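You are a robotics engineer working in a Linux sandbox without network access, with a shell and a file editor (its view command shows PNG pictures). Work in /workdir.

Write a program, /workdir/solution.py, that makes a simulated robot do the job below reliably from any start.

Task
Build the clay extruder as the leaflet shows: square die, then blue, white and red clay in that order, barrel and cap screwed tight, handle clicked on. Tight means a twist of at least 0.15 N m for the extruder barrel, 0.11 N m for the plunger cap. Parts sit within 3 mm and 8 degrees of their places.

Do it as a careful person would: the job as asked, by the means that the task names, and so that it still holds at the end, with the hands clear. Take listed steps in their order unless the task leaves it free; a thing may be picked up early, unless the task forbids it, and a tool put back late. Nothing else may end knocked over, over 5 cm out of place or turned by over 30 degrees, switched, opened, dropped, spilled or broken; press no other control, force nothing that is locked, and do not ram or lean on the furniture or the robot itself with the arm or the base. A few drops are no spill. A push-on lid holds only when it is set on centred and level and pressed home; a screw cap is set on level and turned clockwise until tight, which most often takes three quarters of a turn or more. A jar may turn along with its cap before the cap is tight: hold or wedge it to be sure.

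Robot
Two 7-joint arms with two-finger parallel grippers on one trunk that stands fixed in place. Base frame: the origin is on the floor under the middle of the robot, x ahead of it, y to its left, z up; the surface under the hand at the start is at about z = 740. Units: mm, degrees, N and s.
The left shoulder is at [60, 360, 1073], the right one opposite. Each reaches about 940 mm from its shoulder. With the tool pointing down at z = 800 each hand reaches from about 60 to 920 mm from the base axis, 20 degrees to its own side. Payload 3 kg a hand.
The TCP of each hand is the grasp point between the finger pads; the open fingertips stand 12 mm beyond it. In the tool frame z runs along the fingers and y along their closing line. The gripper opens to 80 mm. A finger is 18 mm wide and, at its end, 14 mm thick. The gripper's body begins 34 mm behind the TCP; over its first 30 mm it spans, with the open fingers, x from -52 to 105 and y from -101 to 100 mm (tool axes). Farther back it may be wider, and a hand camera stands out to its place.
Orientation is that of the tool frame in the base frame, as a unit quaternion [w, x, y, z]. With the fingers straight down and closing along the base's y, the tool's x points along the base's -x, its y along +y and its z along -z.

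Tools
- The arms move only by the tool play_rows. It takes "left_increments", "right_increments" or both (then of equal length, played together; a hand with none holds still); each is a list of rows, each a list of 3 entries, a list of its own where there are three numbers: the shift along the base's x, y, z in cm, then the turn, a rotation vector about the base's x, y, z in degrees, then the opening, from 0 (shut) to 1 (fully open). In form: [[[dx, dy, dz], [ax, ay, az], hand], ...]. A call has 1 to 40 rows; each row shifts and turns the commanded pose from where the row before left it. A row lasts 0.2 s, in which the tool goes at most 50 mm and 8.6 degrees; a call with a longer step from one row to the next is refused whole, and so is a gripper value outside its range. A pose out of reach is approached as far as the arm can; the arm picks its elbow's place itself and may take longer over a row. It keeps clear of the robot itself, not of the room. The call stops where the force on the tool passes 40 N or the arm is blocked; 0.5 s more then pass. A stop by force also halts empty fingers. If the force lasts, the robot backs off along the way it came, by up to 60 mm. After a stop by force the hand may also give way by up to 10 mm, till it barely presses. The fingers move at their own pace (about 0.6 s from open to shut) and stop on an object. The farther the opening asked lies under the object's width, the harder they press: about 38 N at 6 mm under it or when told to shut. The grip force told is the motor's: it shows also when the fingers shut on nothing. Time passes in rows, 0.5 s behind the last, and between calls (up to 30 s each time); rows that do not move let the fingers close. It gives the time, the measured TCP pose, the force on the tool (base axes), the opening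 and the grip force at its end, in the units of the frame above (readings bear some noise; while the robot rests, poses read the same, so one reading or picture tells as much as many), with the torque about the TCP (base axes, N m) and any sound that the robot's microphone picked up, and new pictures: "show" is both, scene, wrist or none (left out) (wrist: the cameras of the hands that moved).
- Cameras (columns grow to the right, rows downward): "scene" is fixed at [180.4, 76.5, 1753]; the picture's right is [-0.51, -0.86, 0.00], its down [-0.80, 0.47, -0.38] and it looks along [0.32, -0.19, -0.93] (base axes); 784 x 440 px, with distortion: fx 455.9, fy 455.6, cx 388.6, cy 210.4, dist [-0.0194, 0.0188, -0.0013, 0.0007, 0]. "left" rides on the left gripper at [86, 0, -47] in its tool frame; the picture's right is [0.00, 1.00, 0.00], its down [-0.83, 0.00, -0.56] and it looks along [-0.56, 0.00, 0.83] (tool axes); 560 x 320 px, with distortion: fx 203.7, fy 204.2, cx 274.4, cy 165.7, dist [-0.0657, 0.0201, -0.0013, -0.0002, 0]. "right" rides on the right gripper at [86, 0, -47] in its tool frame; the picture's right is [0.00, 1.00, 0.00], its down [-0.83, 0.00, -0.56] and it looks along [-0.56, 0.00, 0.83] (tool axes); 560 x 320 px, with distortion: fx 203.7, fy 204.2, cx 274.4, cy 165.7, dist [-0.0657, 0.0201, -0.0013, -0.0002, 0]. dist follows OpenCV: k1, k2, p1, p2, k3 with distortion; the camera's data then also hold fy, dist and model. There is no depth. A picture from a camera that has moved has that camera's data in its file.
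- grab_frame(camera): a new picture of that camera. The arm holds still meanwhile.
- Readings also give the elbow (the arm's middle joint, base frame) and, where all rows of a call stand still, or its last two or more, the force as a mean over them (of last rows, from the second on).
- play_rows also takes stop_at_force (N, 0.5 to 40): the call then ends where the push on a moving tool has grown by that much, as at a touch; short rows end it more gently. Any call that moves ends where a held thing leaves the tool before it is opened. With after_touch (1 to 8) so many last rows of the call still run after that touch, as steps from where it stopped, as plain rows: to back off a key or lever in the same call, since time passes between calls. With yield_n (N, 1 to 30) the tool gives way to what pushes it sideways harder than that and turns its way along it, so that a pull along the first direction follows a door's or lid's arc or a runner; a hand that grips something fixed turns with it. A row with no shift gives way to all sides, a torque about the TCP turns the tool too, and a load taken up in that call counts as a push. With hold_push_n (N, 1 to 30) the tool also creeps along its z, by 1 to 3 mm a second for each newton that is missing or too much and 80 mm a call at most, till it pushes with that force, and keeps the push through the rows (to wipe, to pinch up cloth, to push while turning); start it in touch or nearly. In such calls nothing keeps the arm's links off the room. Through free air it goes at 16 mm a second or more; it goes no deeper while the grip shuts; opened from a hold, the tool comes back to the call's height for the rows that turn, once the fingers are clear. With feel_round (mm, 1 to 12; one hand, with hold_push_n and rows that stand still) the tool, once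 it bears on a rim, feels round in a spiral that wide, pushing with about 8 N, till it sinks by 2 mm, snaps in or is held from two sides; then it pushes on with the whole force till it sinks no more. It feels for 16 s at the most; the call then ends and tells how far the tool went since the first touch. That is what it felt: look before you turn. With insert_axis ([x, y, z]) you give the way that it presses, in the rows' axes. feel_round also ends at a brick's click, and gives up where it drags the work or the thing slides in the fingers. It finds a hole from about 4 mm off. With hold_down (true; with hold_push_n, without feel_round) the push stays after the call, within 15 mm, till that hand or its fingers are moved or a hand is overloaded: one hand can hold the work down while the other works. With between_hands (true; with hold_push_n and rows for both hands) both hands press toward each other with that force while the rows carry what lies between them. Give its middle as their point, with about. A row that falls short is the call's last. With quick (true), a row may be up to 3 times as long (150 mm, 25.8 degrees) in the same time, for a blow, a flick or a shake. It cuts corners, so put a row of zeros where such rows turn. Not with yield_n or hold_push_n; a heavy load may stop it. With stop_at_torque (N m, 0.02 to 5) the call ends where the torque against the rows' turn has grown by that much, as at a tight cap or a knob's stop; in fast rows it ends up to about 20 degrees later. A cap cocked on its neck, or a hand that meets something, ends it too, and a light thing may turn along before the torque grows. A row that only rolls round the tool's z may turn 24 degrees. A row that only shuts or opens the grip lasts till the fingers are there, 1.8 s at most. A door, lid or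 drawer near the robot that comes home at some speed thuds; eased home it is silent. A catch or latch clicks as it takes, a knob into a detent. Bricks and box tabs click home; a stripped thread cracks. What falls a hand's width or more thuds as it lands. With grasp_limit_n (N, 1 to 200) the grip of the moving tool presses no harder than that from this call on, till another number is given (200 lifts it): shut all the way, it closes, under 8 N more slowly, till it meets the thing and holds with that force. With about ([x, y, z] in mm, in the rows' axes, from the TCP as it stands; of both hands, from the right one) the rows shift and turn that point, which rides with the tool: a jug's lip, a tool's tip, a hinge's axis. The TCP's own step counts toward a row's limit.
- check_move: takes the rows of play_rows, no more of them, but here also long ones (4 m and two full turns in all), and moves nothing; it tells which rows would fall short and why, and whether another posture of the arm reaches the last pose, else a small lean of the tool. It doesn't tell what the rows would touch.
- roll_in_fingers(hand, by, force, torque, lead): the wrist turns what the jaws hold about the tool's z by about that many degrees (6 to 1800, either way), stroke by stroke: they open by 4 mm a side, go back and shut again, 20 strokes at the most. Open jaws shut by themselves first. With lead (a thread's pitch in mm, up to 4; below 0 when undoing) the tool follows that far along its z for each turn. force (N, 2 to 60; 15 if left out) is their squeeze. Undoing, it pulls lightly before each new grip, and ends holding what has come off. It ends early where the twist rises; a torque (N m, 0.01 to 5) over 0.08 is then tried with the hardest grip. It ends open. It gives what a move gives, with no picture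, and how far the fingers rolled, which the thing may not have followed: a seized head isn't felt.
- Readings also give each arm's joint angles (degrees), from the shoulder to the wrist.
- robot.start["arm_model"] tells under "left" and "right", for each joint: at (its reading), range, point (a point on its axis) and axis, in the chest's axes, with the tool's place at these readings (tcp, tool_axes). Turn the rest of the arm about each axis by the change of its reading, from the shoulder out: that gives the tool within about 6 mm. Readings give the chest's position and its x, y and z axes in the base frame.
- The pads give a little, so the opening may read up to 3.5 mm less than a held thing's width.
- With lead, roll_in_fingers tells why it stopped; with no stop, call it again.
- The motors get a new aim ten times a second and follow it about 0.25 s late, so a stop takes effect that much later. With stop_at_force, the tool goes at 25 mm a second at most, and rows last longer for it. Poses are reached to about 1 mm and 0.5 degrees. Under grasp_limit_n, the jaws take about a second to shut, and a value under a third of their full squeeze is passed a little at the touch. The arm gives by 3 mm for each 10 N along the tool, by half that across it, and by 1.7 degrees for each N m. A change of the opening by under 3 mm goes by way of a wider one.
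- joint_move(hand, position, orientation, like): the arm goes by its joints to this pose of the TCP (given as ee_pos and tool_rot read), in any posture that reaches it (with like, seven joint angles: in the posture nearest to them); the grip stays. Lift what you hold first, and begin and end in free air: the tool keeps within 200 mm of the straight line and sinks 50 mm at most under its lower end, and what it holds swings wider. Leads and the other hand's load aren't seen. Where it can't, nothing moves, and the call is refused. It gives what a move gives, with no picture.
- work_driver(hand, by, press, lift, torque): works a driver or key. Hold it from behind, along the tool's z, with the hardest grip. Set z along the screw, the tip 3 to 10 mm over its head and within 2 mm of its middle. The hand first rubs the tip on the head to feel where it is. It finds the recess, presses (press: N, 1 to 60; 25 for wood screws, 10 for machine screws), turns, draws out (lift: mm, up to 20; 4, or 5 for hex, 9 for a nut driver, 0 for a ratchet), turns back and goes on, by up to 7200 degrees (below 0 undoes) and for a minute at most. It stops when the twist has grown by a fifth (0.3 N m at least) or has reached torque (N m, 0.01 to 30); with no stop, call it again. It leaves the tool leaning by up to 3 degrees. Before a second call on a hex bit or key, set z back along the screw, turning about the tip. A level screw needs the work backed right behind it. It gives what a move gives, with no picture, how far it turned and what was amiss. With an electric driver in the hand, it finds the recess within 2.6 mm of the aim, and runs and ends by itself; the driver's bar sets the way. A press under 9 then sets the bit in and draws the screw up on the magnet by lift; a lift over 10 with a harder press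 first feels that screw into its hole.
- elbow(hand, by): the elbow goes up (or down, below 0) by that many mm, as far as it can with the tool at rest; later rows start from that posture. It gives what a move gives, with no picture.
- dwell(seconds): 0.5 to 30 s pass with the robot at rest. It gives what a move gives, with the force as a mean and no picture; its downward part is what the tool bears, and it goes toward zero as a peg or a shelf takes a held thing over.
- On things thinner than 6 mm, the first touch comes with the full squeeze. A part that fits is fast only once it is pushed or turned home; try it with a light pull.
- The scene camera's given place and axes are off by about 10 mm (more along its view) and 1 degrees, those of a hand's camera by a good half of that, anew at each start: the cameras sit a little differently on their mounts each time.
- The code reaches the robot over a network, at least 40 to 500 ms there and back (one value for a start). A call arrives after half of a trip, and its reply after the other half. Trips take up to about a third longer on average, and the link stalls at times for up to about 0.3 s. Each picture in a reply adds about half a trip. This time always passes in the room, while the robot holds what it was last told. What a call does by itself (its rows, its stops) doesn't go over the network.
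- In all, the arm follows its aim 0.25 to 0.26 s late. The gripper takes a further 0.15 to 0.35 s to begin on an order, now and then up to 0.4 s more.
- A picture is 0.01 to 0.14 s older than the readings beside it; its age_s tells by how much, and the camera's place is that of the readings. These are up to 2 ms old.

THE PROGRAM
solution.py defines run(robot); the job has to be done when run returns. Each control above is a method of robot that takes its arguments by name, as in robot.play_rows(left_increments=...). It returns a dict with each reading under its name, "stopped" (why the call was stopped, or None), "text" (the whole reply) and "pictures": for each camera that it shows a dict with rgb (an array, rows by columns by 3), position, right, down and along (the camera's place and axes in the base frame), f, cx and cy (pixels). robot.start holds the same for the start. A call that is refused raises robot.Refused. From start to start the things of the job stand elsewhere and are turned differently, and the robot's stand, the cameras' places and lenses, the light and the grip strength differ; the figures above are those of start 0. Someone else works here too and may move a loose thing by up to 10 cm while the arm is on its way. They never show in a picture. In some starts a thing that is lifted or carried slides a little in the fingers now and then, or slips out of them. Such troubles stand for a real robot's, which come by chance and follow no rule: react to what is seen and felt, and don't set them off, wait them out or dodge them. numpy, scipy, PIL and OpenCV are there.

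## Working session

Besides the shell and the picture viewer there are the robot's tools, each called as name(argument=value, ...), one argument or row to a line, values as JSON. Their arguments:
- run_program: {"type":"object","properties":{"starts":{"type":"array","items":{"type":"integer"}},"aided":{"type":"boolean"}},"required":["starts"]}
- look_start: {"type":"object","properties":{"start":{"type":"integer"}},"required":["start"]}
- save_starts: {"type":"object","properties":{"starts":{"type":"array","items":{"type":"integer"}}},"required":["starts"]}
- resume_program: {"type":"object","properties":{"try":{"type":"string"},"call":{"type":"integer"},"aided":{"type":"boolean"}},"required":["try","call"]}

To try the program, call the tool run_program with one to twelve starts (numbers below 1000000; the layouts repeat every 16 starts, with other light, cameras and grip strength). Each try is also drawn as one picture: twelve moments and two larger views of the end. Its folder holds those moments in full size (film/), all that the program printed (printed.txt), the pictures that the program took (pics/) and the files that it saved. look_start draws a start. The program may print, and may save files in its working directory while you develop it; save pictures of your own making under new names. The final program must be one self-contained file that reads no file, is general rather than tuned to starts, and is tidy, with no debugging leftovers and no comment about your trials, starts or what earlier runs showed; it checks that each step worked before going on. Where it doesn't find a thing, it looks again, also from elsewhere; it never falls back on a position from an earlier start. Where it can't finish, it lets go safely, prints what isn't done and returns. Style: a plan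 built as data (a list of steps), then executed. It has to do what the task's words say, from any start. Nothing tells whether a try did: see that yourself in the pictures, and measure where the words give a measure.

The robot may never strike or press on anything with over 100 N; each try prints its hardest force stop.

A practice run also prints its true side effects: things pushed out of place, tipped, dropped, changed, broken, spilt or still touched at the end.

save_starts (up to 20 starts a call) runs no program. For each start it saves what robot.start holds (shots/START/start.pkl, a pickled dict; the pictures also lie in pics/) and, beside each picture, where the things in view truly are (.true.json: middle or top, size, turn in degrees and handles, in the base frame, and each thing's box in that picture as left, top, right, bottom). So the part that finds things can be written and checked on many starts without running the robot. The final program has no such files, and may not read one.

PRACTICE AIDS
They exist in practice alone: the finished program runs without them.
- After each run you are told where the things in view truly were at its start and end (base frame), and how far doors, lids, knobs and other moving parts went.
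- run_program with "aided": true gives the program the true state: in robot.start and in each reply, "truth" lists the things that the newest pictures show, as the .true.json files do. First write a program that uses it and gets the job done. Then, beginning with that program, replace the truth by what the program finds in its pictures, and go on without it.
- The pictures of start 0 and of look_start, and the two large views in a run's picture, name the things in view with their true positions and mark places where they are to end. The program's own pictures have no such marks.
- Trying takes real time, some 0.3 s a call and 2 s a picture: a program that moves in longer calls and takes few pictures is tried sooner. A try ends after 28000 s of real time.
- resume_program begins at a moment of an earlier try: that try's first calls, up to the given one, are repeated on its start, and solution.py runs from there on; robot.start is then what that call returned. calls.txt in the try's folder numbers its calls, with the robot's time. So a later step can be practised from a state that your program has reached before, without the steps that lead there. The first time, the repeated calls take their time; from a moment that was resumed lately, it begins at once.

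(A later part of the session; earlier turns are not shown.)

```bash
cd /workdir; cat src/d_find.py
```

```text
# ---------------------------------------------------------------------------- finding things

TABLE_CHART = ((230, -680), (1150, 560))
TABLE_GUESS = 740.0
SWEEP_HEIGHT = 1045.0
UNKNOWN_HEIGHT = 45.0  # allowed for whatever lies on the table and is not recognised
GLIMPSED, SEEN, CLEAR = 0.4, 0.5, 0.7  # grades of agreement between a part's pose and pictures
BORE_TONES = {DIE: (0.0, -0.1, -0.1), BLUE: (-1.2, -0.35, 0.7), WHITE: (-0.5, -0.15, 0.28), RED: (-0.8, 0.4, 0.33)}


def level(xs, ys, height, pitch=4):
    return np.array(list(product(np.arange(xs[0], xs[1] + 0.1, pitch), np.arange(ys[0], ys[1] + 0.1, pitch), [height])))


def sight_stand(view, stand):
    """Points on the stand's edges, and their pixels as shifted and scaled to lie best on edges in the picture."""
    points, normals, _ = (column[::3] for column in outline(PLATE_AND_RIM, stand, view, [(STAND_BODY, stand)]))
    if len(points) < 35:
        return np.zeros((0, 3)), np.zeros((0, 2))
    pixels, shifts = view.project(apply(stand, points)), level((-25, 25), (-25, 25), 0, 1)[:, None, :2]
    tries = np.vstack([pixels + growth * (pixels - pixels.mean(0)) + shifts for growth in np.arange(-4, 5) * 0.02])
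    outer, inner = (sample(view.lab, tries + side * normals) for side in (1.2, -1.2))
    return points, tries[np.minimum(norm(outer - inner, axis=2), 25).mean(1).argmax()]


def fit_stand(views, stand, fixes):
    """Fits the stand and the fixes of the cameras to its edges. Gives its pose and how well each view fits."""
    slots = {id(fix): slice(4 + 9 * k, 13 + 9 * k) for k, fix in enumerate(fixes)}
    usual = np.r_[stand[:2, 3], TABLE_GUESS, bearing(stand[:, 0]), np.zeros(9 * len(fixes))]
    spread = np.r_[20, 20, 0.1, 10, [6, 6, 10, 0.5, 0.5, 0.5, 0.3, 0.3, 0.3] * len(fixes)]

    def model(numbers, view):
        return pose(numbers[:3], numbers[3] * Z), numbers[slots[id(view.fix)]]

    def errors(numbers):
        result = [(numbers - usual) / spread]
        for view, (points, pixels) in sightings.items():
            place, fix = model(numbers, view)
            misses = view.project(apply(place, points[::4]), fix) - pixels[::4]
            result.append((misses / np.sqrt(1 + norm(misses, axis=1, keepdims=True))).ravel())
        return np.concatenate(result)

    for _ in range(2):
        sightings = {view: sight_stand(view, stand) for view in views}
        numbers = least_squares(errors, usual, x_scale=spread).x
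        numbers, fits = fit_edges(PLATE_AND_RIM, views, model, numbers, spread, (3, 2, 1.5, 1.5),
                                  [(STAND_BODY, stand)], usual)
        stand = pose(numbers[:3], numbers[3] * Z)
        for fix in fixes:
            fix[:] = numbers[slots[id(fix)]]
    return stand, {view: fit.mean() for view, fit in fits.items()}


def spot_stand(views, table):
    """The stand's rough pose: a dark square plate on the wood, with a post on the far side of its cup."""
    plate, around = level((-40, 50), (-45, 45), table + 4, 5), level((-55, 65), (-60, 60), table + 4, 5)
    around = around[(abs(around[:, :2] - (5, 0)) > 54).any(1)]
    template = [('dark', 1, plate), ('dark', -1, around)]
    score, x, y, yaw = matches(views, Chart(*TABLE_CHART, 3), template, np.arange(-42, 43, 3), 1)[0]
    return pose((x, y, table), yaw * Z), score


def spot_wall(views, stand):
    """The y at which the wood ends on the right."""
    chart = Chart((stand[0, 3] - 200, -760), (stand[0, 3] + 150, -480), 2)
    warmth = chart.layer(views, [view.tones @ np.float32([0.3, 1, -1]) for view in views], stand[2, 3])[0]
    profile = np.median(warmth, axis=1)
    return chart.point(0, np.argmax(profile[6:] - profile[:-6]) + 3)[1]


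def spot_leaflets(views, table):
    """Poses of the leaflets' lower edges; each is a sheet of 420 by 300 mm that leans back."""
    template = [('paper', 0.25, level((0.58 * up,) * 2, (-200, 200), table + up, 5)) for up in (15, 60, 130, 220)]
    template += [('wood', 0.5, level((-20, -8), (-210, 210), table, 4)),
                 ('wood', 0.25, np.vstack([level((0, 20), (s * 226 - 6, s * 226 + 6), table) for s in (-1, 1)]))]
    found = matches(views, Chart(*TABLE_CHART, 4), template, np.arange(-40, 41, 2), 3, 330)
    return [fit_leaflet(views, pose((x, y, table), yaw * Z)) for score, x, y, yaw in found if score > 1.3]


def fit_leaflet(views, guess):
    def model(numbers, view):
        return nudged(guess, (*numbers[:2], 0), numbers[2] * Z), view.fix
    fits = [fit_edges(LEAFLET, views, model, (0, 0, yaw), np.array([20, 20, 10]), (8, 4, 2)) for yaw in (-6, 0, 6)]
    numbers, _ = max(fits, key=lambda fit: np.concatenate([[0], *fit[1].values()]).mean())
    return model(numbers, views[0])[0]


def spot_tile(views, table):
    """The pose of the grey tile, in a list that is empty if there is none."""
    around = level((-48, 48), (-106, 106), table + 6)
    template = [('steel', 1, level((-34, 34), (-92, 92), table + 6)),
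                ('wood', 1, around[(abs(around[:, :2]) > (41, 99)).any(1)])]
    found = matches(views, Chart(*TABLE_CHART, 3), template, np.arange(-90, 90, 2), 1)
    return [pose((x, y, table), yaw * Z) for score, x, y, yaw in found if score > 1.5]


def part_template(part, place):
    """Level slices through a part: its colours within, and the lack of them all round."""
    corners = apply(place, part.corners)
    low, high, template = corners[:, 2].min(), corners[:, 2].max(), []
    reach = norm(corners[:, :2], axis=1).max() + 10
    for height in np.arange(low + min(17, 0.9 * (high - low)) if tilt(place) < 45 else low + 13, high, 28):
        points = level((-reach, reach), (-reach, reach), height, 2)
        for colour in {piece.colour for piece in part.solid}:
            within = np.any([p.holds(apply(inv(place), points)) for p in part.solid if p.colour == colour], 0)
            if within.sum() > 4:
                gap = cKDTree(points[within]).query(points)[0]
                template += [(colour, 1, points[within]), (colour, -1, points[(gap > 5) & (gap < 10)])]
    return [(colour, 2 * weight / len(template), points) for colour, weight, points in template]


def spot_part(part, views, chart, table, count):
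    """Poses in which the part may be resting, going by its colours."""
    found = []
    for stance, period in part.stances:
        stance = raised(stance, table)
        yaws = np.arange(0, period, 10) if period else [0]
        found += [(score, pose((x, y, 0), yaw * Z) @ stance)
                  for score, x, y, yaw in matches(views, chart, part_template(part, stance), yaws, count)]
    best = max(score for score, _ in found)
    return [place for score, place in found if score > max(0.4 * best, 0.08)]


def nearest_views(views, point, count=6):
    showing = [view for view in views
               if view.inside(pixel := view.project(point), 12) and sample(view.free, pixel) > 0.5]
    return sorted(showing, key=lambda view: norm(view.eye - point))[:count]


def agreement(part, views, place, blockers=(), shaded=False):
    """From 0 to 1, how well the part's edges and, unless it is shaded, its colours show at that pose."""
    scores = []
    for view in views:
        points, normals, numbers = outline(part.pieces, place, view, blockers)
        if len(points) >= 10:
            pixels = view.project(apply(place, points))
            offset, weight = nearest_edges(view, pixels, normals, 2)
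            tones = sample(view.tones, pixels - 2 * normals).T
            colour = np.mean([COLOURS[piece.colour](*tones[:, numbers == k]).mean()
                              for k, piece in enumerate(part.pieces) if piece.colour and (numbers == k).any()] or [0])
            scores.append((np.mean(weight * ramp(abs(offset), 1.1, 0.5)), colour))
    if not scores:
        return 0.0
    edges, colour = np.mean(scores, 0)
    return edges if shaded else edges * ramp(colour, 0, 0.3)


def fit_part(part, views, place, spread, reaches, blockers=()):
    """The part's pose after a fit of its shift and its turn."""
    def model(numbers, view):
        return nudged(place, numbers[:3], numbers[3:], part.middle), view.fix
    numbers = fit_edges(part.pieces, views, model, np.zeros(6), np.array(spread), reaches, blockers)[0]
    return nudged(place, numbers[:3], numbers[3:], part.middle)


def measure_part(part, views, guess, table, blockers=()):
    """The pose of a resting part near a guess, and how well the views agree with it.

    The part is taken to rest in one of its stances, unless a leaning pose clearly fits better.
    """
    views = nearest_views(views, apply(guess, part.middle))
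    score = partial(agreement, part, views, blockers=blockers)
    free = fit_part(part, views, guess, (5, 5, 5, 10, 10, 10), (4, 2.5, 1.5), blockers)
    lean = min((tilt(stance) for stance, _ in part.stances), key=lambda lean: abs(lean - tilt(free)))
    axis = (spin(bearing(free[:, 2])) @ pose(turn=lean * Y))[:3, 2]
    place = nudged(free, turn=swing(free[:3, 2], axis), pivot=part.middle)
    gaps = table + GROUNDS - apply(place, part.corners)[:, 2].min()
    gap = gaps[abs(gaps).argmin()]
    place = raised(place, gap * (abs(gap) < 3))
    place = max((place @ spin(yaw) for yaw in np.arange(0, part.period or 1, 10)), key=score)
    place = fit_part(part, views, place, (3, 3, 0.05, 0.01, 0.01, 10), (2, 1.5), blockers)
    if abs(lean - tilt(free)) > 8 and score(free) > score(place) + 0.1:
        place = free
    return place, score(place)


def measure_held(part, view, held):
    """The pose of a part in the fingers, between which it may have slid down and turned."""
    pad, down = apply(inv(held), 3 * Z), -view.tool[2, :3]

    def slid(slide, turn, yaw):
        return nudged(held, max(slide, 0) * down, turn * Y, pad) @ spin(yaw)

    def model(numbers, _):
        return view.tool @ pose(numbers[3] * Y) @ slid(*numbers[:3]), view.fix

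    def fitted(slide, turn):
        start, spread = (slide, turn, 0, 0), np.array([2, 2, 5, 0.5])
        numbers = fit_edges(part.pieces, [view], model, start, spread, (3, 2, 1.5))[0]
        return agreement(part, [view], model(numbers, view)[0], shaded=True), numbers[:3]

    def travel(numbers):
        return norm((slid(*numbers) - held)[:3, 3])

    fits = [fitted(0, 0)]
    if fits[0][0] < CLEAR:
        fits += [fitted(slide, turn) for slide in (0, 3, 6, 9, 12) for turn in (-8, 0, 8)]
    score, numbers = max(fits, key=lambda fit: fit[0] - 0.08 * (travel(fit[1]) > 3))
    debug('in hand', part.name, numbers.round(1), round(score, 2), len(fits))
    if score < SEEN:
        return held
    return slid(*numbers) if travel(numbers) > 3 else slid(0, 0, numbers[2])


def shows_square_hole(view, place):
    """Whether the die's hole is in sight near that pose."""
    def model(numbers, _):
        return nudged(place, (*numbers[:2], 0), numbers[2] * Z), view.fix
    fits = [fit_edges([SQUARE_HOLE], [view], model, (0, 0, yaw), np.array([1, 1, 15]), (3, 2, 1.5))
            for yaw in (0, 30, 60)]
    best = max(np.concatenate([[0], *edges.values()]).mean() * (norm(numbers[:2]) < 3) for numbers, edges in fits)
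    debug('hole', round(best, 2), [n.round(1) for n, _ in fits])
    return best > CLEAR


def shade_inside(view, place):
    """The part whose colour comes nearest to what shows at that pose, down the barrel."""
    tone = sample(view.tones, view.project(apply(place, np.vstack([circle(r, 0, 12) for r in (2, 4, 6)])))).mean(0)
    debug('bore', tone.round(2))
    return min(BORE_TONES, key=lambda part: norm((tone - BORE_TONES[part]) * (0.3, 1, 1)))
```

```bash
cd /workdir; cat src/e_motion.py src/f_cell.py
```

```text
# ---------------------------------------------------------------------------- moving

FULL_OPENING = 80.0
MAX_LEAN = 55
HAND_POINTS = np.vstack([
    lattice((-19, 19), (-101, 101), (-35, -35), 17), lattice((-27, 27), (-101, 101), (-62, -90), 17),
    lattice((-53, -28), (-20, 20), (-85, -45), 14),                                    # plug
    lattice((74, 92), (-22, 22), (-84, -45), 15), lattice((106, 106), (-22, 22), (-84, -62), 15),    # camera
    lattice((45, 60), (-10, 10), (-80, -58), 15),                                      # its stalk
    lattice((-80, -25), (-75, 75), (-150, -105), 17), circle(48, -100, 18), circle(50, -150, 18),
    circle(55, -200, 18)])
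UPRIGHT = np.array([0, 15, 0, 110, 0, 55, 0.0])
BALL = np.vstack([circle(np.sin(a), -np.cos(a), max(1, int(20 * np.sin(a)))) for a in np.radians([0, 20, 40, 60, 85])])


def finger_points(opening):
    points = np.vstack([lattice((-9, 9), (0, 14), (12, 12), 3.5), lattice((-9, 9), (0, 15), (-6, 3), 5),
                        lattice((-10, 10), (5, 23), (-15, -15), 5), lattice((-11, 11), (8, 30), (-25, -25), 5)])
    points[:, 1] += opening / 2
    return np.vstack([points, points * (1, -1, 1)])


def carried(tools, points):
    return points @ tools[:, :3, :3].transpose(0, 2, 1) + tools[:, None, :3, 3]


def leans(tools):
    return np.degrees(np.arccos(np.clip(-tools[..., 2, 2], -1, 1)))


class Relief:
    """The heights of all that stands on the table, grown by a narrow, a middling and a wide margin."""
    chart = Chart(*TABLE_CHART, 2)

    def __init__(self, ground, backdrop, wall, things):
        self.wall = wall
        self.heights = np.full(backdrop.shape, ground, np.float32)
        for pieces, place in things:
            for piece in pieces:
                corners, layer = apply(place, piece.corners), np.zeros_like(self.heights)
                cv2.fillConvexPoly(layer, cv2.convexHull(self.chart.cells(corners)), float(corners[:, 2].max()))
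                np.maximum(self.heights, layer, out=self.heights)
        self.own = self.heights
        everything = np.maximum(self.heights, backdrop)
        self.heights = np.where(backdrop > ground + UNKNOWN_HEIGHT + 1, everything, self.heights)
        self.for_fingers = np.dstack([self.grown(self.heights, margin) + 1.5 for margin in (2, 6, 12)])
        self.for_body = np.dstack([self.grown(everything, margin) + margin / 3.5 for margin in (12, 20, 32)])

    def grown(self, heights, margin):
        size = 2 * int(margin / self.chart.pitch) + 1
        return cv2.dilate(heights, cv2.getStructuringElement(cv2.MORPH_ELLIPSE, (size, size)))

    def room(self, fingers, body, headroom=0.0):
        """For each set of points, how many of the three margins it keeps."""
        def above(layers, points):
            return (points[..., 2:] > self.chart.read(layers, points) + headroom).all(1)
        off_the_wall = body[..., 1].min(1)[:, None] > self.wall + np.array([12, 20, 32])
        return (above(self.for_fingers, fingers) & above(self.for_body, body) & off_the_wall).sum(1)


class Linkage:
    """An arm's kinematics, for many postures at once."""

    def __init__(self, start, side):
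        model = start['arm_model'][side]
        chest = np.eye(4)
        chest[:3] = np.c_[np.transpose(start['chest axes']), start['chest position']]
        self.at, self.range = np.array(model['at']), np.array(model['range'])
        self.points, self.axes = apply(chest, model['point']), np.array(model['axis']) @ chest[:3, :3].T
        self.axes /= norm(self.axes, axis=1, keepdims=True)
        self.tool = np.eye(4)
        self.tool[:3] = np.c_[chest[:3, :3] @ np.transpose(model['tool_axes']), apply(chest, model['tcp'])]
        self.screws = np.zeros((7, 4, 4))
        for screw, point, axis in zip(self.screws, self.points, self.axes):
            screw[:3] = np.c_[np.cross(np.eye(3), axis), np.cross(point, axis)]
        self.inward = -np.sign(self.points[0, 1] * self.axes[5, 1])
        self.to_elbow = np.sign((self.points[3] - self.points[5]) @ self.axes[4])

    def frames(self, joints):
        """The tool's poses, and the joints' points and axes."""
        moved, points, axes = np.tile(np.eye(4), (len(joints), 1, 1)), [], []
        for angle, screw, point, axis in zip(np.radians(joints - self.at).T, self.screws, self.points, self.axes):
            points.append(moved[:, :3, :3] @ point + moved[:, :3, 3])
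            axes.append(moved[:, :3, :3] @ axis)
            angle = angle[:, None, None]
            moved = moved @ (np.eye(4) + np.sin(angle) * screw + (1 - np.cos(angle)) * screw @ screw)
        return moved @ self.tool, np.stack(points, 1), np.stack(axes, 1)

    def solve(self, tools, start=UPRIGHT):
        """Joint angles for the poses, with the third one kept: at 0 the elbow is upright. NaN out of reach."""
        joints, used = np.tile(np.array(start, float), (len(tools), 1)), [0, 1, 3, 4, 5]
        for _ in range(16):
            now, points, axes = self.frames(joints)
            miss = np.c_[(tools - now)[:, :3, 3] / 300, (tools - now)[:, :3, 2]]
            rates = np.concatenate([np.cross(axes, now[:, None, :3, 3] - points) / 300,
                                    np.cross(axes, now[:, None, :3, 2])], 2)[:, used]
            step = np.linalg.solve(rates @ rates.transpose(0, 2, 1) + 1e-3 * np.eye(5), rates @ miss[..., None])[..., 0]
            joints[:, used] += np.degrees(step) / np.maximum(1, abs(step).max(1, keepdims=True) / 0.4)
        now, _, axes = self.frames(joints)
        roll = np.arctan2((np.cross(now[:, :3, 0], tools[:, :3, 0]) * axes[:, 6]).sum(1),
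                          (now[:, :3, 0] * tools[:, :3, 0]).sum(1))
        middle = self.range[6].mean()
        joints[:, 6] = middle + wrapped(joints[:, 6] + np.degrees(roll) - middle)
        joints[norm(miss, axis=1) > 0.005] = np.nan
        return joints

    def room(self, joints, relief, opening, headroom=0.0, load=None):
        """For each posture, how many of the relief's margins the arm and its load keep."""
        tools, points, axes = self.frames(joints)
        wrist, inner, forearm = points[:, 5], self.inward * axes[:, 5], self.to_elbow * axes[:, 4]
        balls = [(wrist, 52), (wrist + 80 * inner, 50), (wrist + 80 * inner + 80 * forearm, 45),
                 (wrist + 40 * inner + 160 * forearm, 55), (wrist + 240 * forearm, 60), (points[:, 3], 130)]
        body = [carried(tools, HAND_POINTS)] + [centre[:, None] + radius * BALL for centre, radius in balls]
        if load is not None:
            body.append(carried(tools, load))
        return relief.room(carried(tools, finger_points(opening)), np.concatenate(body, 1), headroom)

    def cramp(self, joints):
        """How near each posture is to the arm's own limits: infinite beyond them."""
        lean = leans(self.frames(joints)[0])
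        # Left of each limit: the joints' ends, the stretched elbow, the arm across the chest,
        # a sideways lean on a straight wrist, and the lean itself.
        spare = np.c_[np.minimum(joints - self.range[:, 0], self.range[:, 1] - joints) - 7, joints[:, 3] - 38,
                      2 * (51 - joints[:, 0]), np.maximum(abs(joints[:, 5]) - 12, 20 - abs(joints[:, 4])),
                      100 - abs(joints[:, 4]), MAX_LEAN - lean]
        return np.where(spare.min(1) > 0, (lean / 20) ** 1.5 + 2 * ramp(spare[:, :-2], 20, 0).sum(1), np.inf)

    def strain(self, joints, relief, opening, headroom=0.0):
        """How awkward each posture is: infinite where it is out of reach or something is in the way."""
        cost = self.cramp(joints)
        fit = cost < np.inf
        cost[fit] += np.array([np.inf, 5, 1.5, 0])[self.room(joints[fit], relief, opening, headroom)]
        return cost

    def postures(self, tools, relief, opening, headroom=0.0):
        """For each pose the least awkward posture, with the elbow upright or to a side, and its strain."""
        best, least = np.tile(UPRIGHT, (len(tools), 1)), np.full(len(tools), np.inf)
        open_ones = leans(tools) < MAX_LEAN
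        hands = [carried(tools[open_ones], points) for points in (finger_points(opening), HAND_POINTS)]
        open_ones[open_ones.copy()] = relief.room(*hands, headroom) > 0
        for third in (0, -22, 22):
            chosen = np.flatnonzero(open_ones & (least > 3))
            joints = self.solve(tools[chosen], UPRIGHT + third * np.eye(7)[2])
            cost = self.strain(joints, relief, opening, headroom) + abs(third) / 12
            better = cost < least[chosen]
            best[chosen[better]], least[chosen[better]] = joints[better], cost[better]
        return best, least


class Arm:
    """One arm with its hand and camera. readings is shared between the arms."""

    def __init__(self, robot, side, readings):
        self.robot, self.side, self.readings = robot, side, readings
        self.linkage = Linkage(robot.start, side)
        self.opening = FULL_OPENING
        self.part = self.held = None       # what it holds, and that part's pose in the tool's frame
        self.last_sound = None
        self.fix = np.zeros(9)
        self.mount = inv(self.tool) @ View(robot.start['pictures'][side], self.tool, FULL_OPENING, self.fix).given

    def read(self, name):
        return np.array(self.readings[f'{self.side}_{name}'], float)

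    @property
    def tool(self):
        w, x, y, z = self.read('tool_rot')
        return pose(self.read('ee_pos'), Rotation.from_quat([x, y, z, w]).as_rotvec(degrees=True))

    @property
    def width(self):
        return float(self.read('grip_width'))

    def picture(self):
        return View(self.robot.grab_frame(camera=self.side)['pictures'][self.side], self.tool, self.width, self.fix)

    def strain(self, tools, relief, opening, headroom=0.0):
        return self.linkage.postures(np.array(tools), relief, opening, headroom)[1]

    def route(self, goal, opening, *reliefs):
        """A way to the goal that is free in all the reliefs; the goal need be so in the first alone.

        Gives how far to rise, the postures to swing through, and how far to sink from the last of them.
        """
        tool, joints = self.tool, self.read('joint angles')
        heights = np.arange(min(tool[2, 3], goal[2, 3]), max(tool[2, 3], goal[2, 3], 1090) + 30, 15)
        rises, sinks = np.maximum(heights - tool[2, 3], 0), np.maximum(heights - goal[2, 3], 0)
        starts = self.linkage.solve(np.array([raised(tool, rise) for rise in rises]), joints)
        starts[:, 6] = joints[6] + wrapped(starts[:, 6] - joints[6])
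        posture = self.linkage.postures(goal[None], reliefs[0], opening)[0][0]
        ends = self.linkage.solve(np.array([raised(goal, sink) for sink in sinks]), posture)
        load = apply(self.held, self.part.corners[::6]) if self.part else None
        starts_cramped = np.isinf(self.linkage.cramp(joints[None])[0])
        for arch, k in product((0, 10, 25), range(len(heights))):
            corners = [starts[k], (starts[k] + ends[k]) / 2 - arch * np.eye(7)[1], ends[k]]
            if np.isnan(corners).any():
                continue
            way = np.vstack([np.linspace(a, b, int(abs((b - a) * (3, 3, 2, 3, 1, 1, 0.6)).max() / 2.5) + 2)
                             for a, b in zip(corners, corners[1:])])
            cramped = np.isinf(self.linkage.cramp(way))
            if starts_cramped:
                cramped &= ~np.logical_and.accumulate(cramped)
            barred = cramped | np.any([self.linkage.room(way, relief, max(opening, self.width), 10, load) == 0
                                       for relief in reliefs], 0)
            leaving = np.arange(len(way)) < (len(way) / 4 if rises[k] > 100 else 0)
            if not barred[~(leaving & np.logical_and.accumulate(barred))].any():
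                return rises[k], corners[1:] if arch else corners[2:], sinks[k]
        return None

    def call(self, control, **arguments):
        reply = getattr(self.robot, control)(**arguments)
        self.readings.update(reply)
        self.last_sound = reply.get('heard') or self.last_sound
        if self.part and self.width < 4:
            name, self.part = self.part.name, None
            raise Failed(f'the {name} slipped out of the fingers')
        return reply

    def play(self, tools, **options):
        rows = [[((b - a)[:3, 3] / 10).tolist(), turn_between(a, b).tolist(), self.opening / FULL_OPENING]
                for a, b in zip([self.tool, *tools], tools)]
        return self.call('play_rows', **{f'{self.side}_increments': rows}, **options)

    def glide(self, goal, step=10.0, **options):
        """Goes straight to a pose nearby."""
        start = self.tool
        shift, turn = (goal - start)[:3, 3], turn_between(start, goal)
        count = int(max(1, min(40, np.ceil(norm(shift) / step)), np.ceil(norm(turn) / 6)))
        return self.play([nudged(start, shift * k / count, turn * k / count) for k in range(1, count + 1)], **options)

    def swing(self, joints, tool=None, halvings=3):
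        """Goes to a posture by the joints. With a load, a swing that is refused is tried in halves."""
        tool = self.linkage.frames(joints[None])[0][0] if tool is None else tool
        x, y, z, w = Rotation.from_matrix(tool[:3, :3]).as_quat()
        try:
            self.unhindered(self.call('joint_move', hand=self.side, position=tool[:3, 3].tolist(),
                                      orientation=[w, x, y, z], like=joints.tolist()))
        except self.robot.Refused:
            if not (self.part and halvings):
                raise
            self.swing((self.read('joint angles') + joints) / 2, None, halvings - 1)
            self.swing(joints, tool, halvings - 1)

    def unhindered(self, reply):
        if reply['stopped']:
            raise Failed(f"the {self.side} arm was stopped: {reply['stopped']}")

    def follow(self, goal, opening, rise, postures, sink):
        if rise > 2:
            self.unhindered(self.glide(raised(self.tool, rise), 25))
        if opening != self.opening:
            self.set_opening(opening)
        for joints in postures[:-1]:
            self.swing(joints)
        self.swing(postures[-1], raised(goal, sink))
        if sink > 2:
            self.unhindered(self.glide(goal, 20))
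        if norm((goal - self.tool)[:3, 3]) > 8 or norm(turn_between(self.tool, goal)) > 4:
            raise Failed(f'the {self.side} arm fell short')

    def settle(self, goal, tolerance, point=(0, 0, 0)):
        """Trims the pose till that point of the tool is right: the joints stick by about a millimetre."""
        for _ in range(8):
            tool = self.tool
            miss, turn = apply(goal, point) - apply(tool, point), turn_between(tool, goal)
            if norm(miss[:2]) < tolerance and abs(miss[2]) < 2 * tolerance and norm(turn) < 1:
                return
            self.glide(nudged(tool, 0.8 * miss, 0.7 * turn, point))

    def lower(self, goal, point=(0, 0, 0), touch=4):
        """Takes that point of the tool down in short, corrected steps. Tells whether it met something."""
        idle = self.read('force')[2]
        for _ in range(25):
            tool = self.tool
            miss = apply(goal, point) - apply(tool, point)
            if miss[2] > -0.6:
                break
            step = nudged(tool, (*0.8 * miss[:2], max(miss[2], -2.5)), 0.5 * turn_between(tool, goal), point)
            if self.glide(step, stop_at_force=touch)['stopped'] or self.read('force')[2] > idle + touch:
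                return True
        return False

    def set_opening(self, opening, squeeze=200):
        self.opening = min(opening, FULL_OPENING)
        self.play([self.tool] * 3, grasp_limit_n=squeeze)

    def shut_on(self, part, width):
        """Shuts the fingers, and tells whether they stop at that width of the part."""
        self.set_opening(0, part.squeeze)
        return abs(self.width + 1 - width) < 3

    def let_go(self, room=17):
        self.part = None
        self.set_opening(self.width + room)


# ---------------------------------------------------------------------------- the workplace

TALL_PARTS = [BARREL, CAP]
LEEWAY = 100  # how far someone may have moved a loose part


class Workplace:
    """What is known of the table, and the ways to look at it and to move over it."""

    def __init__(self, robot):
        readings = dict(robot.start)
        self.robot, self.arms = robot, [Arm(robot, side, readings) for side in ('right', 'left')]
        self.table, self.wall = TABLE_GUESS, -525.0
        self.backdrop = np.full(Relief.chart.size[::-1], SWEEP_HEIGHT - 35, np.float32)
        self.stand = self.bare = None
        self.fixtures = {}     # name or mounted part -> (pieces, pose): what is not to be picked up
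        self.places = {}       # loose part -> its pose
        self.last_seen = {}    # loose part whose pose isn't known -> a point near which it was
        self.tried = []        # the tool's poses in all grasps so far

    def things(self, *without):
        things = {**self.fixtures, **{part: (part.pieces, place) for part, place in self.places.items()}}
        return [thing for key, thing in things.items() if key not in without]

    def relief(self, *without, more=()):
        return Relief(self.table, self.backdrop, self.wall, self.things(*without) + list(more))

    def wary_relief(self):
        """Allows for the tall loose parts having been moved since they were seen."""
        corners = [apply(self.places[part], part.corners) for part in TALL_PARTS if part in self.places]
        return self.relief(more=[([cylinder(LEEWAY + 15, 0, points[:, 2].max())], pose((*points.mean(0)[:2], 0)))
                                 for points in corners])

    def cautious_relief(self):
        """Allows for the tallest of the parts to stand anywhere."""
        return self.relief(more=[([block((-2e3, 2e3), (-2e3, 2e3), (0, 120))], pose(self.table * Z))])

    def map_table(self, views):
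        """Maps the bare wood and the wall, and bounds the heights of leaflets and things unknown."""
        chart = Relief.chart
        wood, seen = chart.layer(views, [view.likeness('wood') for view in views], self.table)
        self.bare, self.wall = (wood > 0.6) & (seen > 0.1), spot_wall(views, self.stand)
        known = self.relief().grown(self.relief().own, 24) > self.table
        self.backdrop = np.where((wood > 0.3) | known, self.table, self.table + UNKNOWN_HEIGHT).astype(np.float32)
        grid = np.stack(np.meshgrid(*[np.arange(n) for n in chart.size]), -1) * chart.pitch + chart.low
        for leaflet in spot_leaflets(views, self.table):
            back, side = np.moveaxis((grid - leaflet[:2, 3]) @ leaflet[:2, :2], -1, 0)
            sheet = np.where((abs(side) < 220) & (back < 200), self.table + np.minimum(1.8 * (back + 6), 275), 0)
            np.maximum(self.backdrop, sheet, out=self.backdrop)

    def go(self, arm, goals, relief, opening=None):
        """Goes to the first of the poses to which there is a free way, the other arm being out of it."""
        for other in self.arms:
            if other is not arm:
                self.park(other)
        self.travel(arm, goals, relief, arm.opening if opening is None else opening)

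    def travel(self, arm, goals, relief, opening):
        wary = self.wary_relief()
        for goal in goals:
            if route := arm.route(goal, opening, relief, wary) or arm.route(goal, opening, relief):
                with suppress(self.robot.Refused):
                    return arm.follow(goal, opening, *route)
        raise NoWay(f'no free way for the {arm.side} arm')

    def park(self, arm):
        shoulder = arm.linkage.points[0, 1]
        home = pose((420, 1.07 * shoulder, 1090)) @ facing(-90 * np.sign(shoulder))
        if norm((arm.tool - home)[:3, 3]) > 10:
            self.travel(arm, [home], self.relief(), arm.opening)

    def look(self, arm, target, yaw=0, pitch=0, distance=150, relief=None, unlike=None, overhead=False):
        """A picture of the target, from the free viewpoint that is nearest to the one wished for.

        With unlike, an earlier view, the new one is from another direction; overhead, from straight above.
        """
        relief = relief or self.wary_relief()
        options = np.array(list(product(np.arange(-180, 180, 20), (-34, -17, 0, 15, 30, 45), (1, 1.2, 1.5, 2, 2.6))))
        tools = np.array([facing(yaw + a, b) for a, b, _ in options])
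        cameras = tools @ arm.mount @ pose(arm.fix[:3])
        sights = np.tile(Z, (len(tools), 1)) if overhead else -cameras[:, :3, 2]
        tools[:, :3, 3] = target + sights * distance * options[:, 2:] - cameras[:, :3, 3]
        cost = (arm.strain(tools, relief, FULL_OPENING, 15) / 2 + abs(options[:, 0]) / 40
                + abs(options[:, 1] - pitch) / 12 + 5 * (options[:, 2] - 1))
        lines = target + sights[:, None] * np.arange(25, distance, 5)[:, None]
        cost += 8 * (lines[..., 2] < relief.chart.read(relief.for_fingers[..., 1], lines)).any(1)
        cost[overhead & (options[:, 1] > -10)] = np.inf
        if unlike:
            cost += 6 * ramp(np.degrees(np.arccos(np.clip(sights @ unit(unlike.eye - target), -1, 1))), 40, 15)
        self.go(arm, [tools[k] for k in np.argsort(cost)[:25] if cost[k] < np.inf], relief, FULL_OPENING)
        return arm.picture()

    def look_twice(self, part, place, pitch):
        """Close pictures of the part at that pose, from two sides."""
        middle, distance = apply(place, part.middle), 135 + part.length / 2
        arm, relief = self.nearest_arm(middle), self.wary_relief()
        first = self.look(arm, middle, 50, pitch, distance, relief)
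        return [first, self.look(arm, middle, -50, pitch, distance, relief, unlike=first)]

    def survey(self):
        """Pictures of the whole table from high over it."""
        right, left = self.arms
        line, relief, views = [(440, -20), (600, -15), (740, 0)], self.relief(), []
        for arm, y, spots in ((right, -340, line), (right, -110, line[::-1]), (left, 140, line[::-1])):
            for x, pitch in spots:
                self.go(arm, [pose((x, y, SWEEP_HEIGHT)) @ facing(0, pitch)], relief, FULL_OPENING)
                views.append(arm.picture())
        return views

    def measure_stand(self, views):
        """Finds the stand and, from close pictures of it, where each hand's camera truly sits. Gives those pictures."""
        for arm in self.arms:
            arm.fix[:] = 0
        self.stand, score = spot_stand(views, self.table)
        if score < 0.35:
            raise Failed('the stand is not in sight')
        self.map_table(views)
        relief, cup, close = self.cautious_relief(), apply(self.stand, 50 * Z), []
        for arm in self.arms[::-1]:
            shoulder = arm.linkage.points[0]
            middle = bearing(cup - shoulder) - 45 * np.sign(shoulder[1])
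            for yaw, pitch, distance in ((120, 0, 190), (60, -34, 210), (0, 15, 220), (-60, -17, 190), (-120, 0, 190)):
                close.append(self.look(arm, cup, middle + yaw, pitch, distance, relief))
        self.stand, fits = fit_stand(views + close, self.stand, [arm.fix for arm in self.arms])
        if any(np.mean([fits.get(view, 0) for view in close if view.fix is arm.fix]) < 0.75 for arm in self.arms):
            raise Failed('the stand does not show clearly')
        self.fixtures['stand'] = [PLATE] + STAND_BODY, self.stand
        return close

    def spot(self, part, views, around=None, reach=0):
        """Where the views show the part, the likeliest first: anywhere, or within reach of a point."""
        chart = Chart(*TABLE_CHART, 2) if around is None else Chart(around[:2] - reach, around[:2] + reach, 2)
        found = []
        for guess in spot_part(part, views, chart, self.table, 2 if 0 < reach < 100 else 6):
            middle = apply(guess, part.middle)
            if middle[1] > self.wall and Relief.chart.read(self.backdrop, middle) < self.table + 100:
                found.append(measure_part(part, views, guess, self.table, self.blockers(part)))
        return sorted(found, key=lambda option: -option[1])

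    def blockers(self, part):
        """The tall things that may hide a part."""
        return [thing for thing in self.things(part) if thing[0] is not BOARD and thing[0] is not TILE]

    def note(self, part, place):
        """Records a loose part's pose, and from the parts on its pegs the board's."""
        self.fixtures.pop(part, None)
        self.places[part] = place
        if all(pegged in self.places and abs(self.places[pegged][2, 3] - self.table - peg[2]) < 3
               for pegged, peg in BOARD_PEGS.items()):
            span = self.places[BARREL][:3, 3] - self.places[DIE][:3, 3]
            usual = BOARD_PEGS[BARREL] - BOARD_PEGS[DIE]
            if abs(norm(span) - norm(usual)) < 5:
                board = pose(self.places[BARREL][:3, 3], (bearing(span) - bearing(usual)) * Z)
                self.fixtures['board'] = BOARD, board @ pose(-BOARD_PEGS[BARREL])

    def take_stock(self):
        """Finds the stand and every part."""
        views = self.survey()
        views += self.measure_stand(views)
        self.map_table(views)
        for tile in spot_tile(views, self.table):
            self.fixtures['tile'] = TILE, tile
        for part in PARTS:
            for place, score in self.spot(part, views)[:1]:
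                if score > GLIMPSED:
                    self.note(part, place)
        self.map_table(views)
        for part in PARTS:
            if part not in self.places:
                self.locate(part)

    def nearest_arm(self, point):
        return min(self.arms, key=lambda arm: norm(point - arm.linkage.points[0]) + 60 * (arm.side == 'left'))

    def examine(self, part, guess):
        """Measures the part in two close pictures, and two more if in doubt. Gives them, or none if it isn't there."""
        views = []
        for pitch in (-17, 15):
            self.places[part] = guess
            try:
                views += self.look_twice(part, guess, pitch)
            finally:
                del self.places[part]
            found = [measure_part(part, views, guess, self.table, self.blockers(part))]
            if found[0][1] < CLEAR:
                found += self.spot(part, views, apply(guess, part.middle), 50)
            place, score = max(found, key=lambda option: option[1])
            debug('examine', part.name, apply(place, part.middle).round(1), round(tilt(place)), round(bearing(place[:, 0])), round(score, 2))
            if score < GLIMPSED or score > CLEAR and norm((place - guess)[:3, 3]) < 25:
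                break
            guess = place
        if score < SEEN:
            return []
        self.note(part, place)
        return views

    def guesses(self, part):
        """Where the part may be: as last seen, then as seen from round that place, then anywhere."""
        if part in self.places:
            self.last_seen[part] = self.places[part][:3, 3]
            yield self.places[part]
        if part in self.last_seen:
            point, relief = np.r_[self.last_seen[part][:2], self.table], self.cautious_relief()
            views = [self.look(self.nearest_arm(point), point, yaw, -17, 290, relief) for yaw in (80, 0, -80)]
            yield from [place for place, score in self.spot(part, views, point, 220)[:2] if score > GLIMPSED]
        yield from [place for place, score in self.spot(part, self.survey())[:4] if score > GLIMPSED / 2]

    def locate(self, part):
        """Finds the part and measures it. Gives the close pictures of it."""
        for guess in self.guesses(part):
            with suppress(NoWay):
                if views := self.examine(part, guess):
                    return views
        raise Failed(f'the {part.name} is nowhere to be seen')

    def check_neighbours(self, part, views):
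        """Finds anew the tall parts near this one that the views don't show where they were."""
        for other in TALL_PARTS:
            place = self.places.get(other)
            if other is not part and place is not None and norm((place - self.places[part])[:2, 3]) < LEEWAY + 130:
                showing, blockers = nearest_views(views, apply(place, other.middle)), self.blockers(other)
                place = fit_part(other, showing, place, (1, 1, 0.2, 0.2, 0.2, 1), (2, 1.5), blockers)
                debug('neighbour', other.name, len(showing), round(agreement(other, showing, place, blockers), 2))
                if agreement(other, showing, place, blockers) < SEEN:
                    self.locate(other)
```

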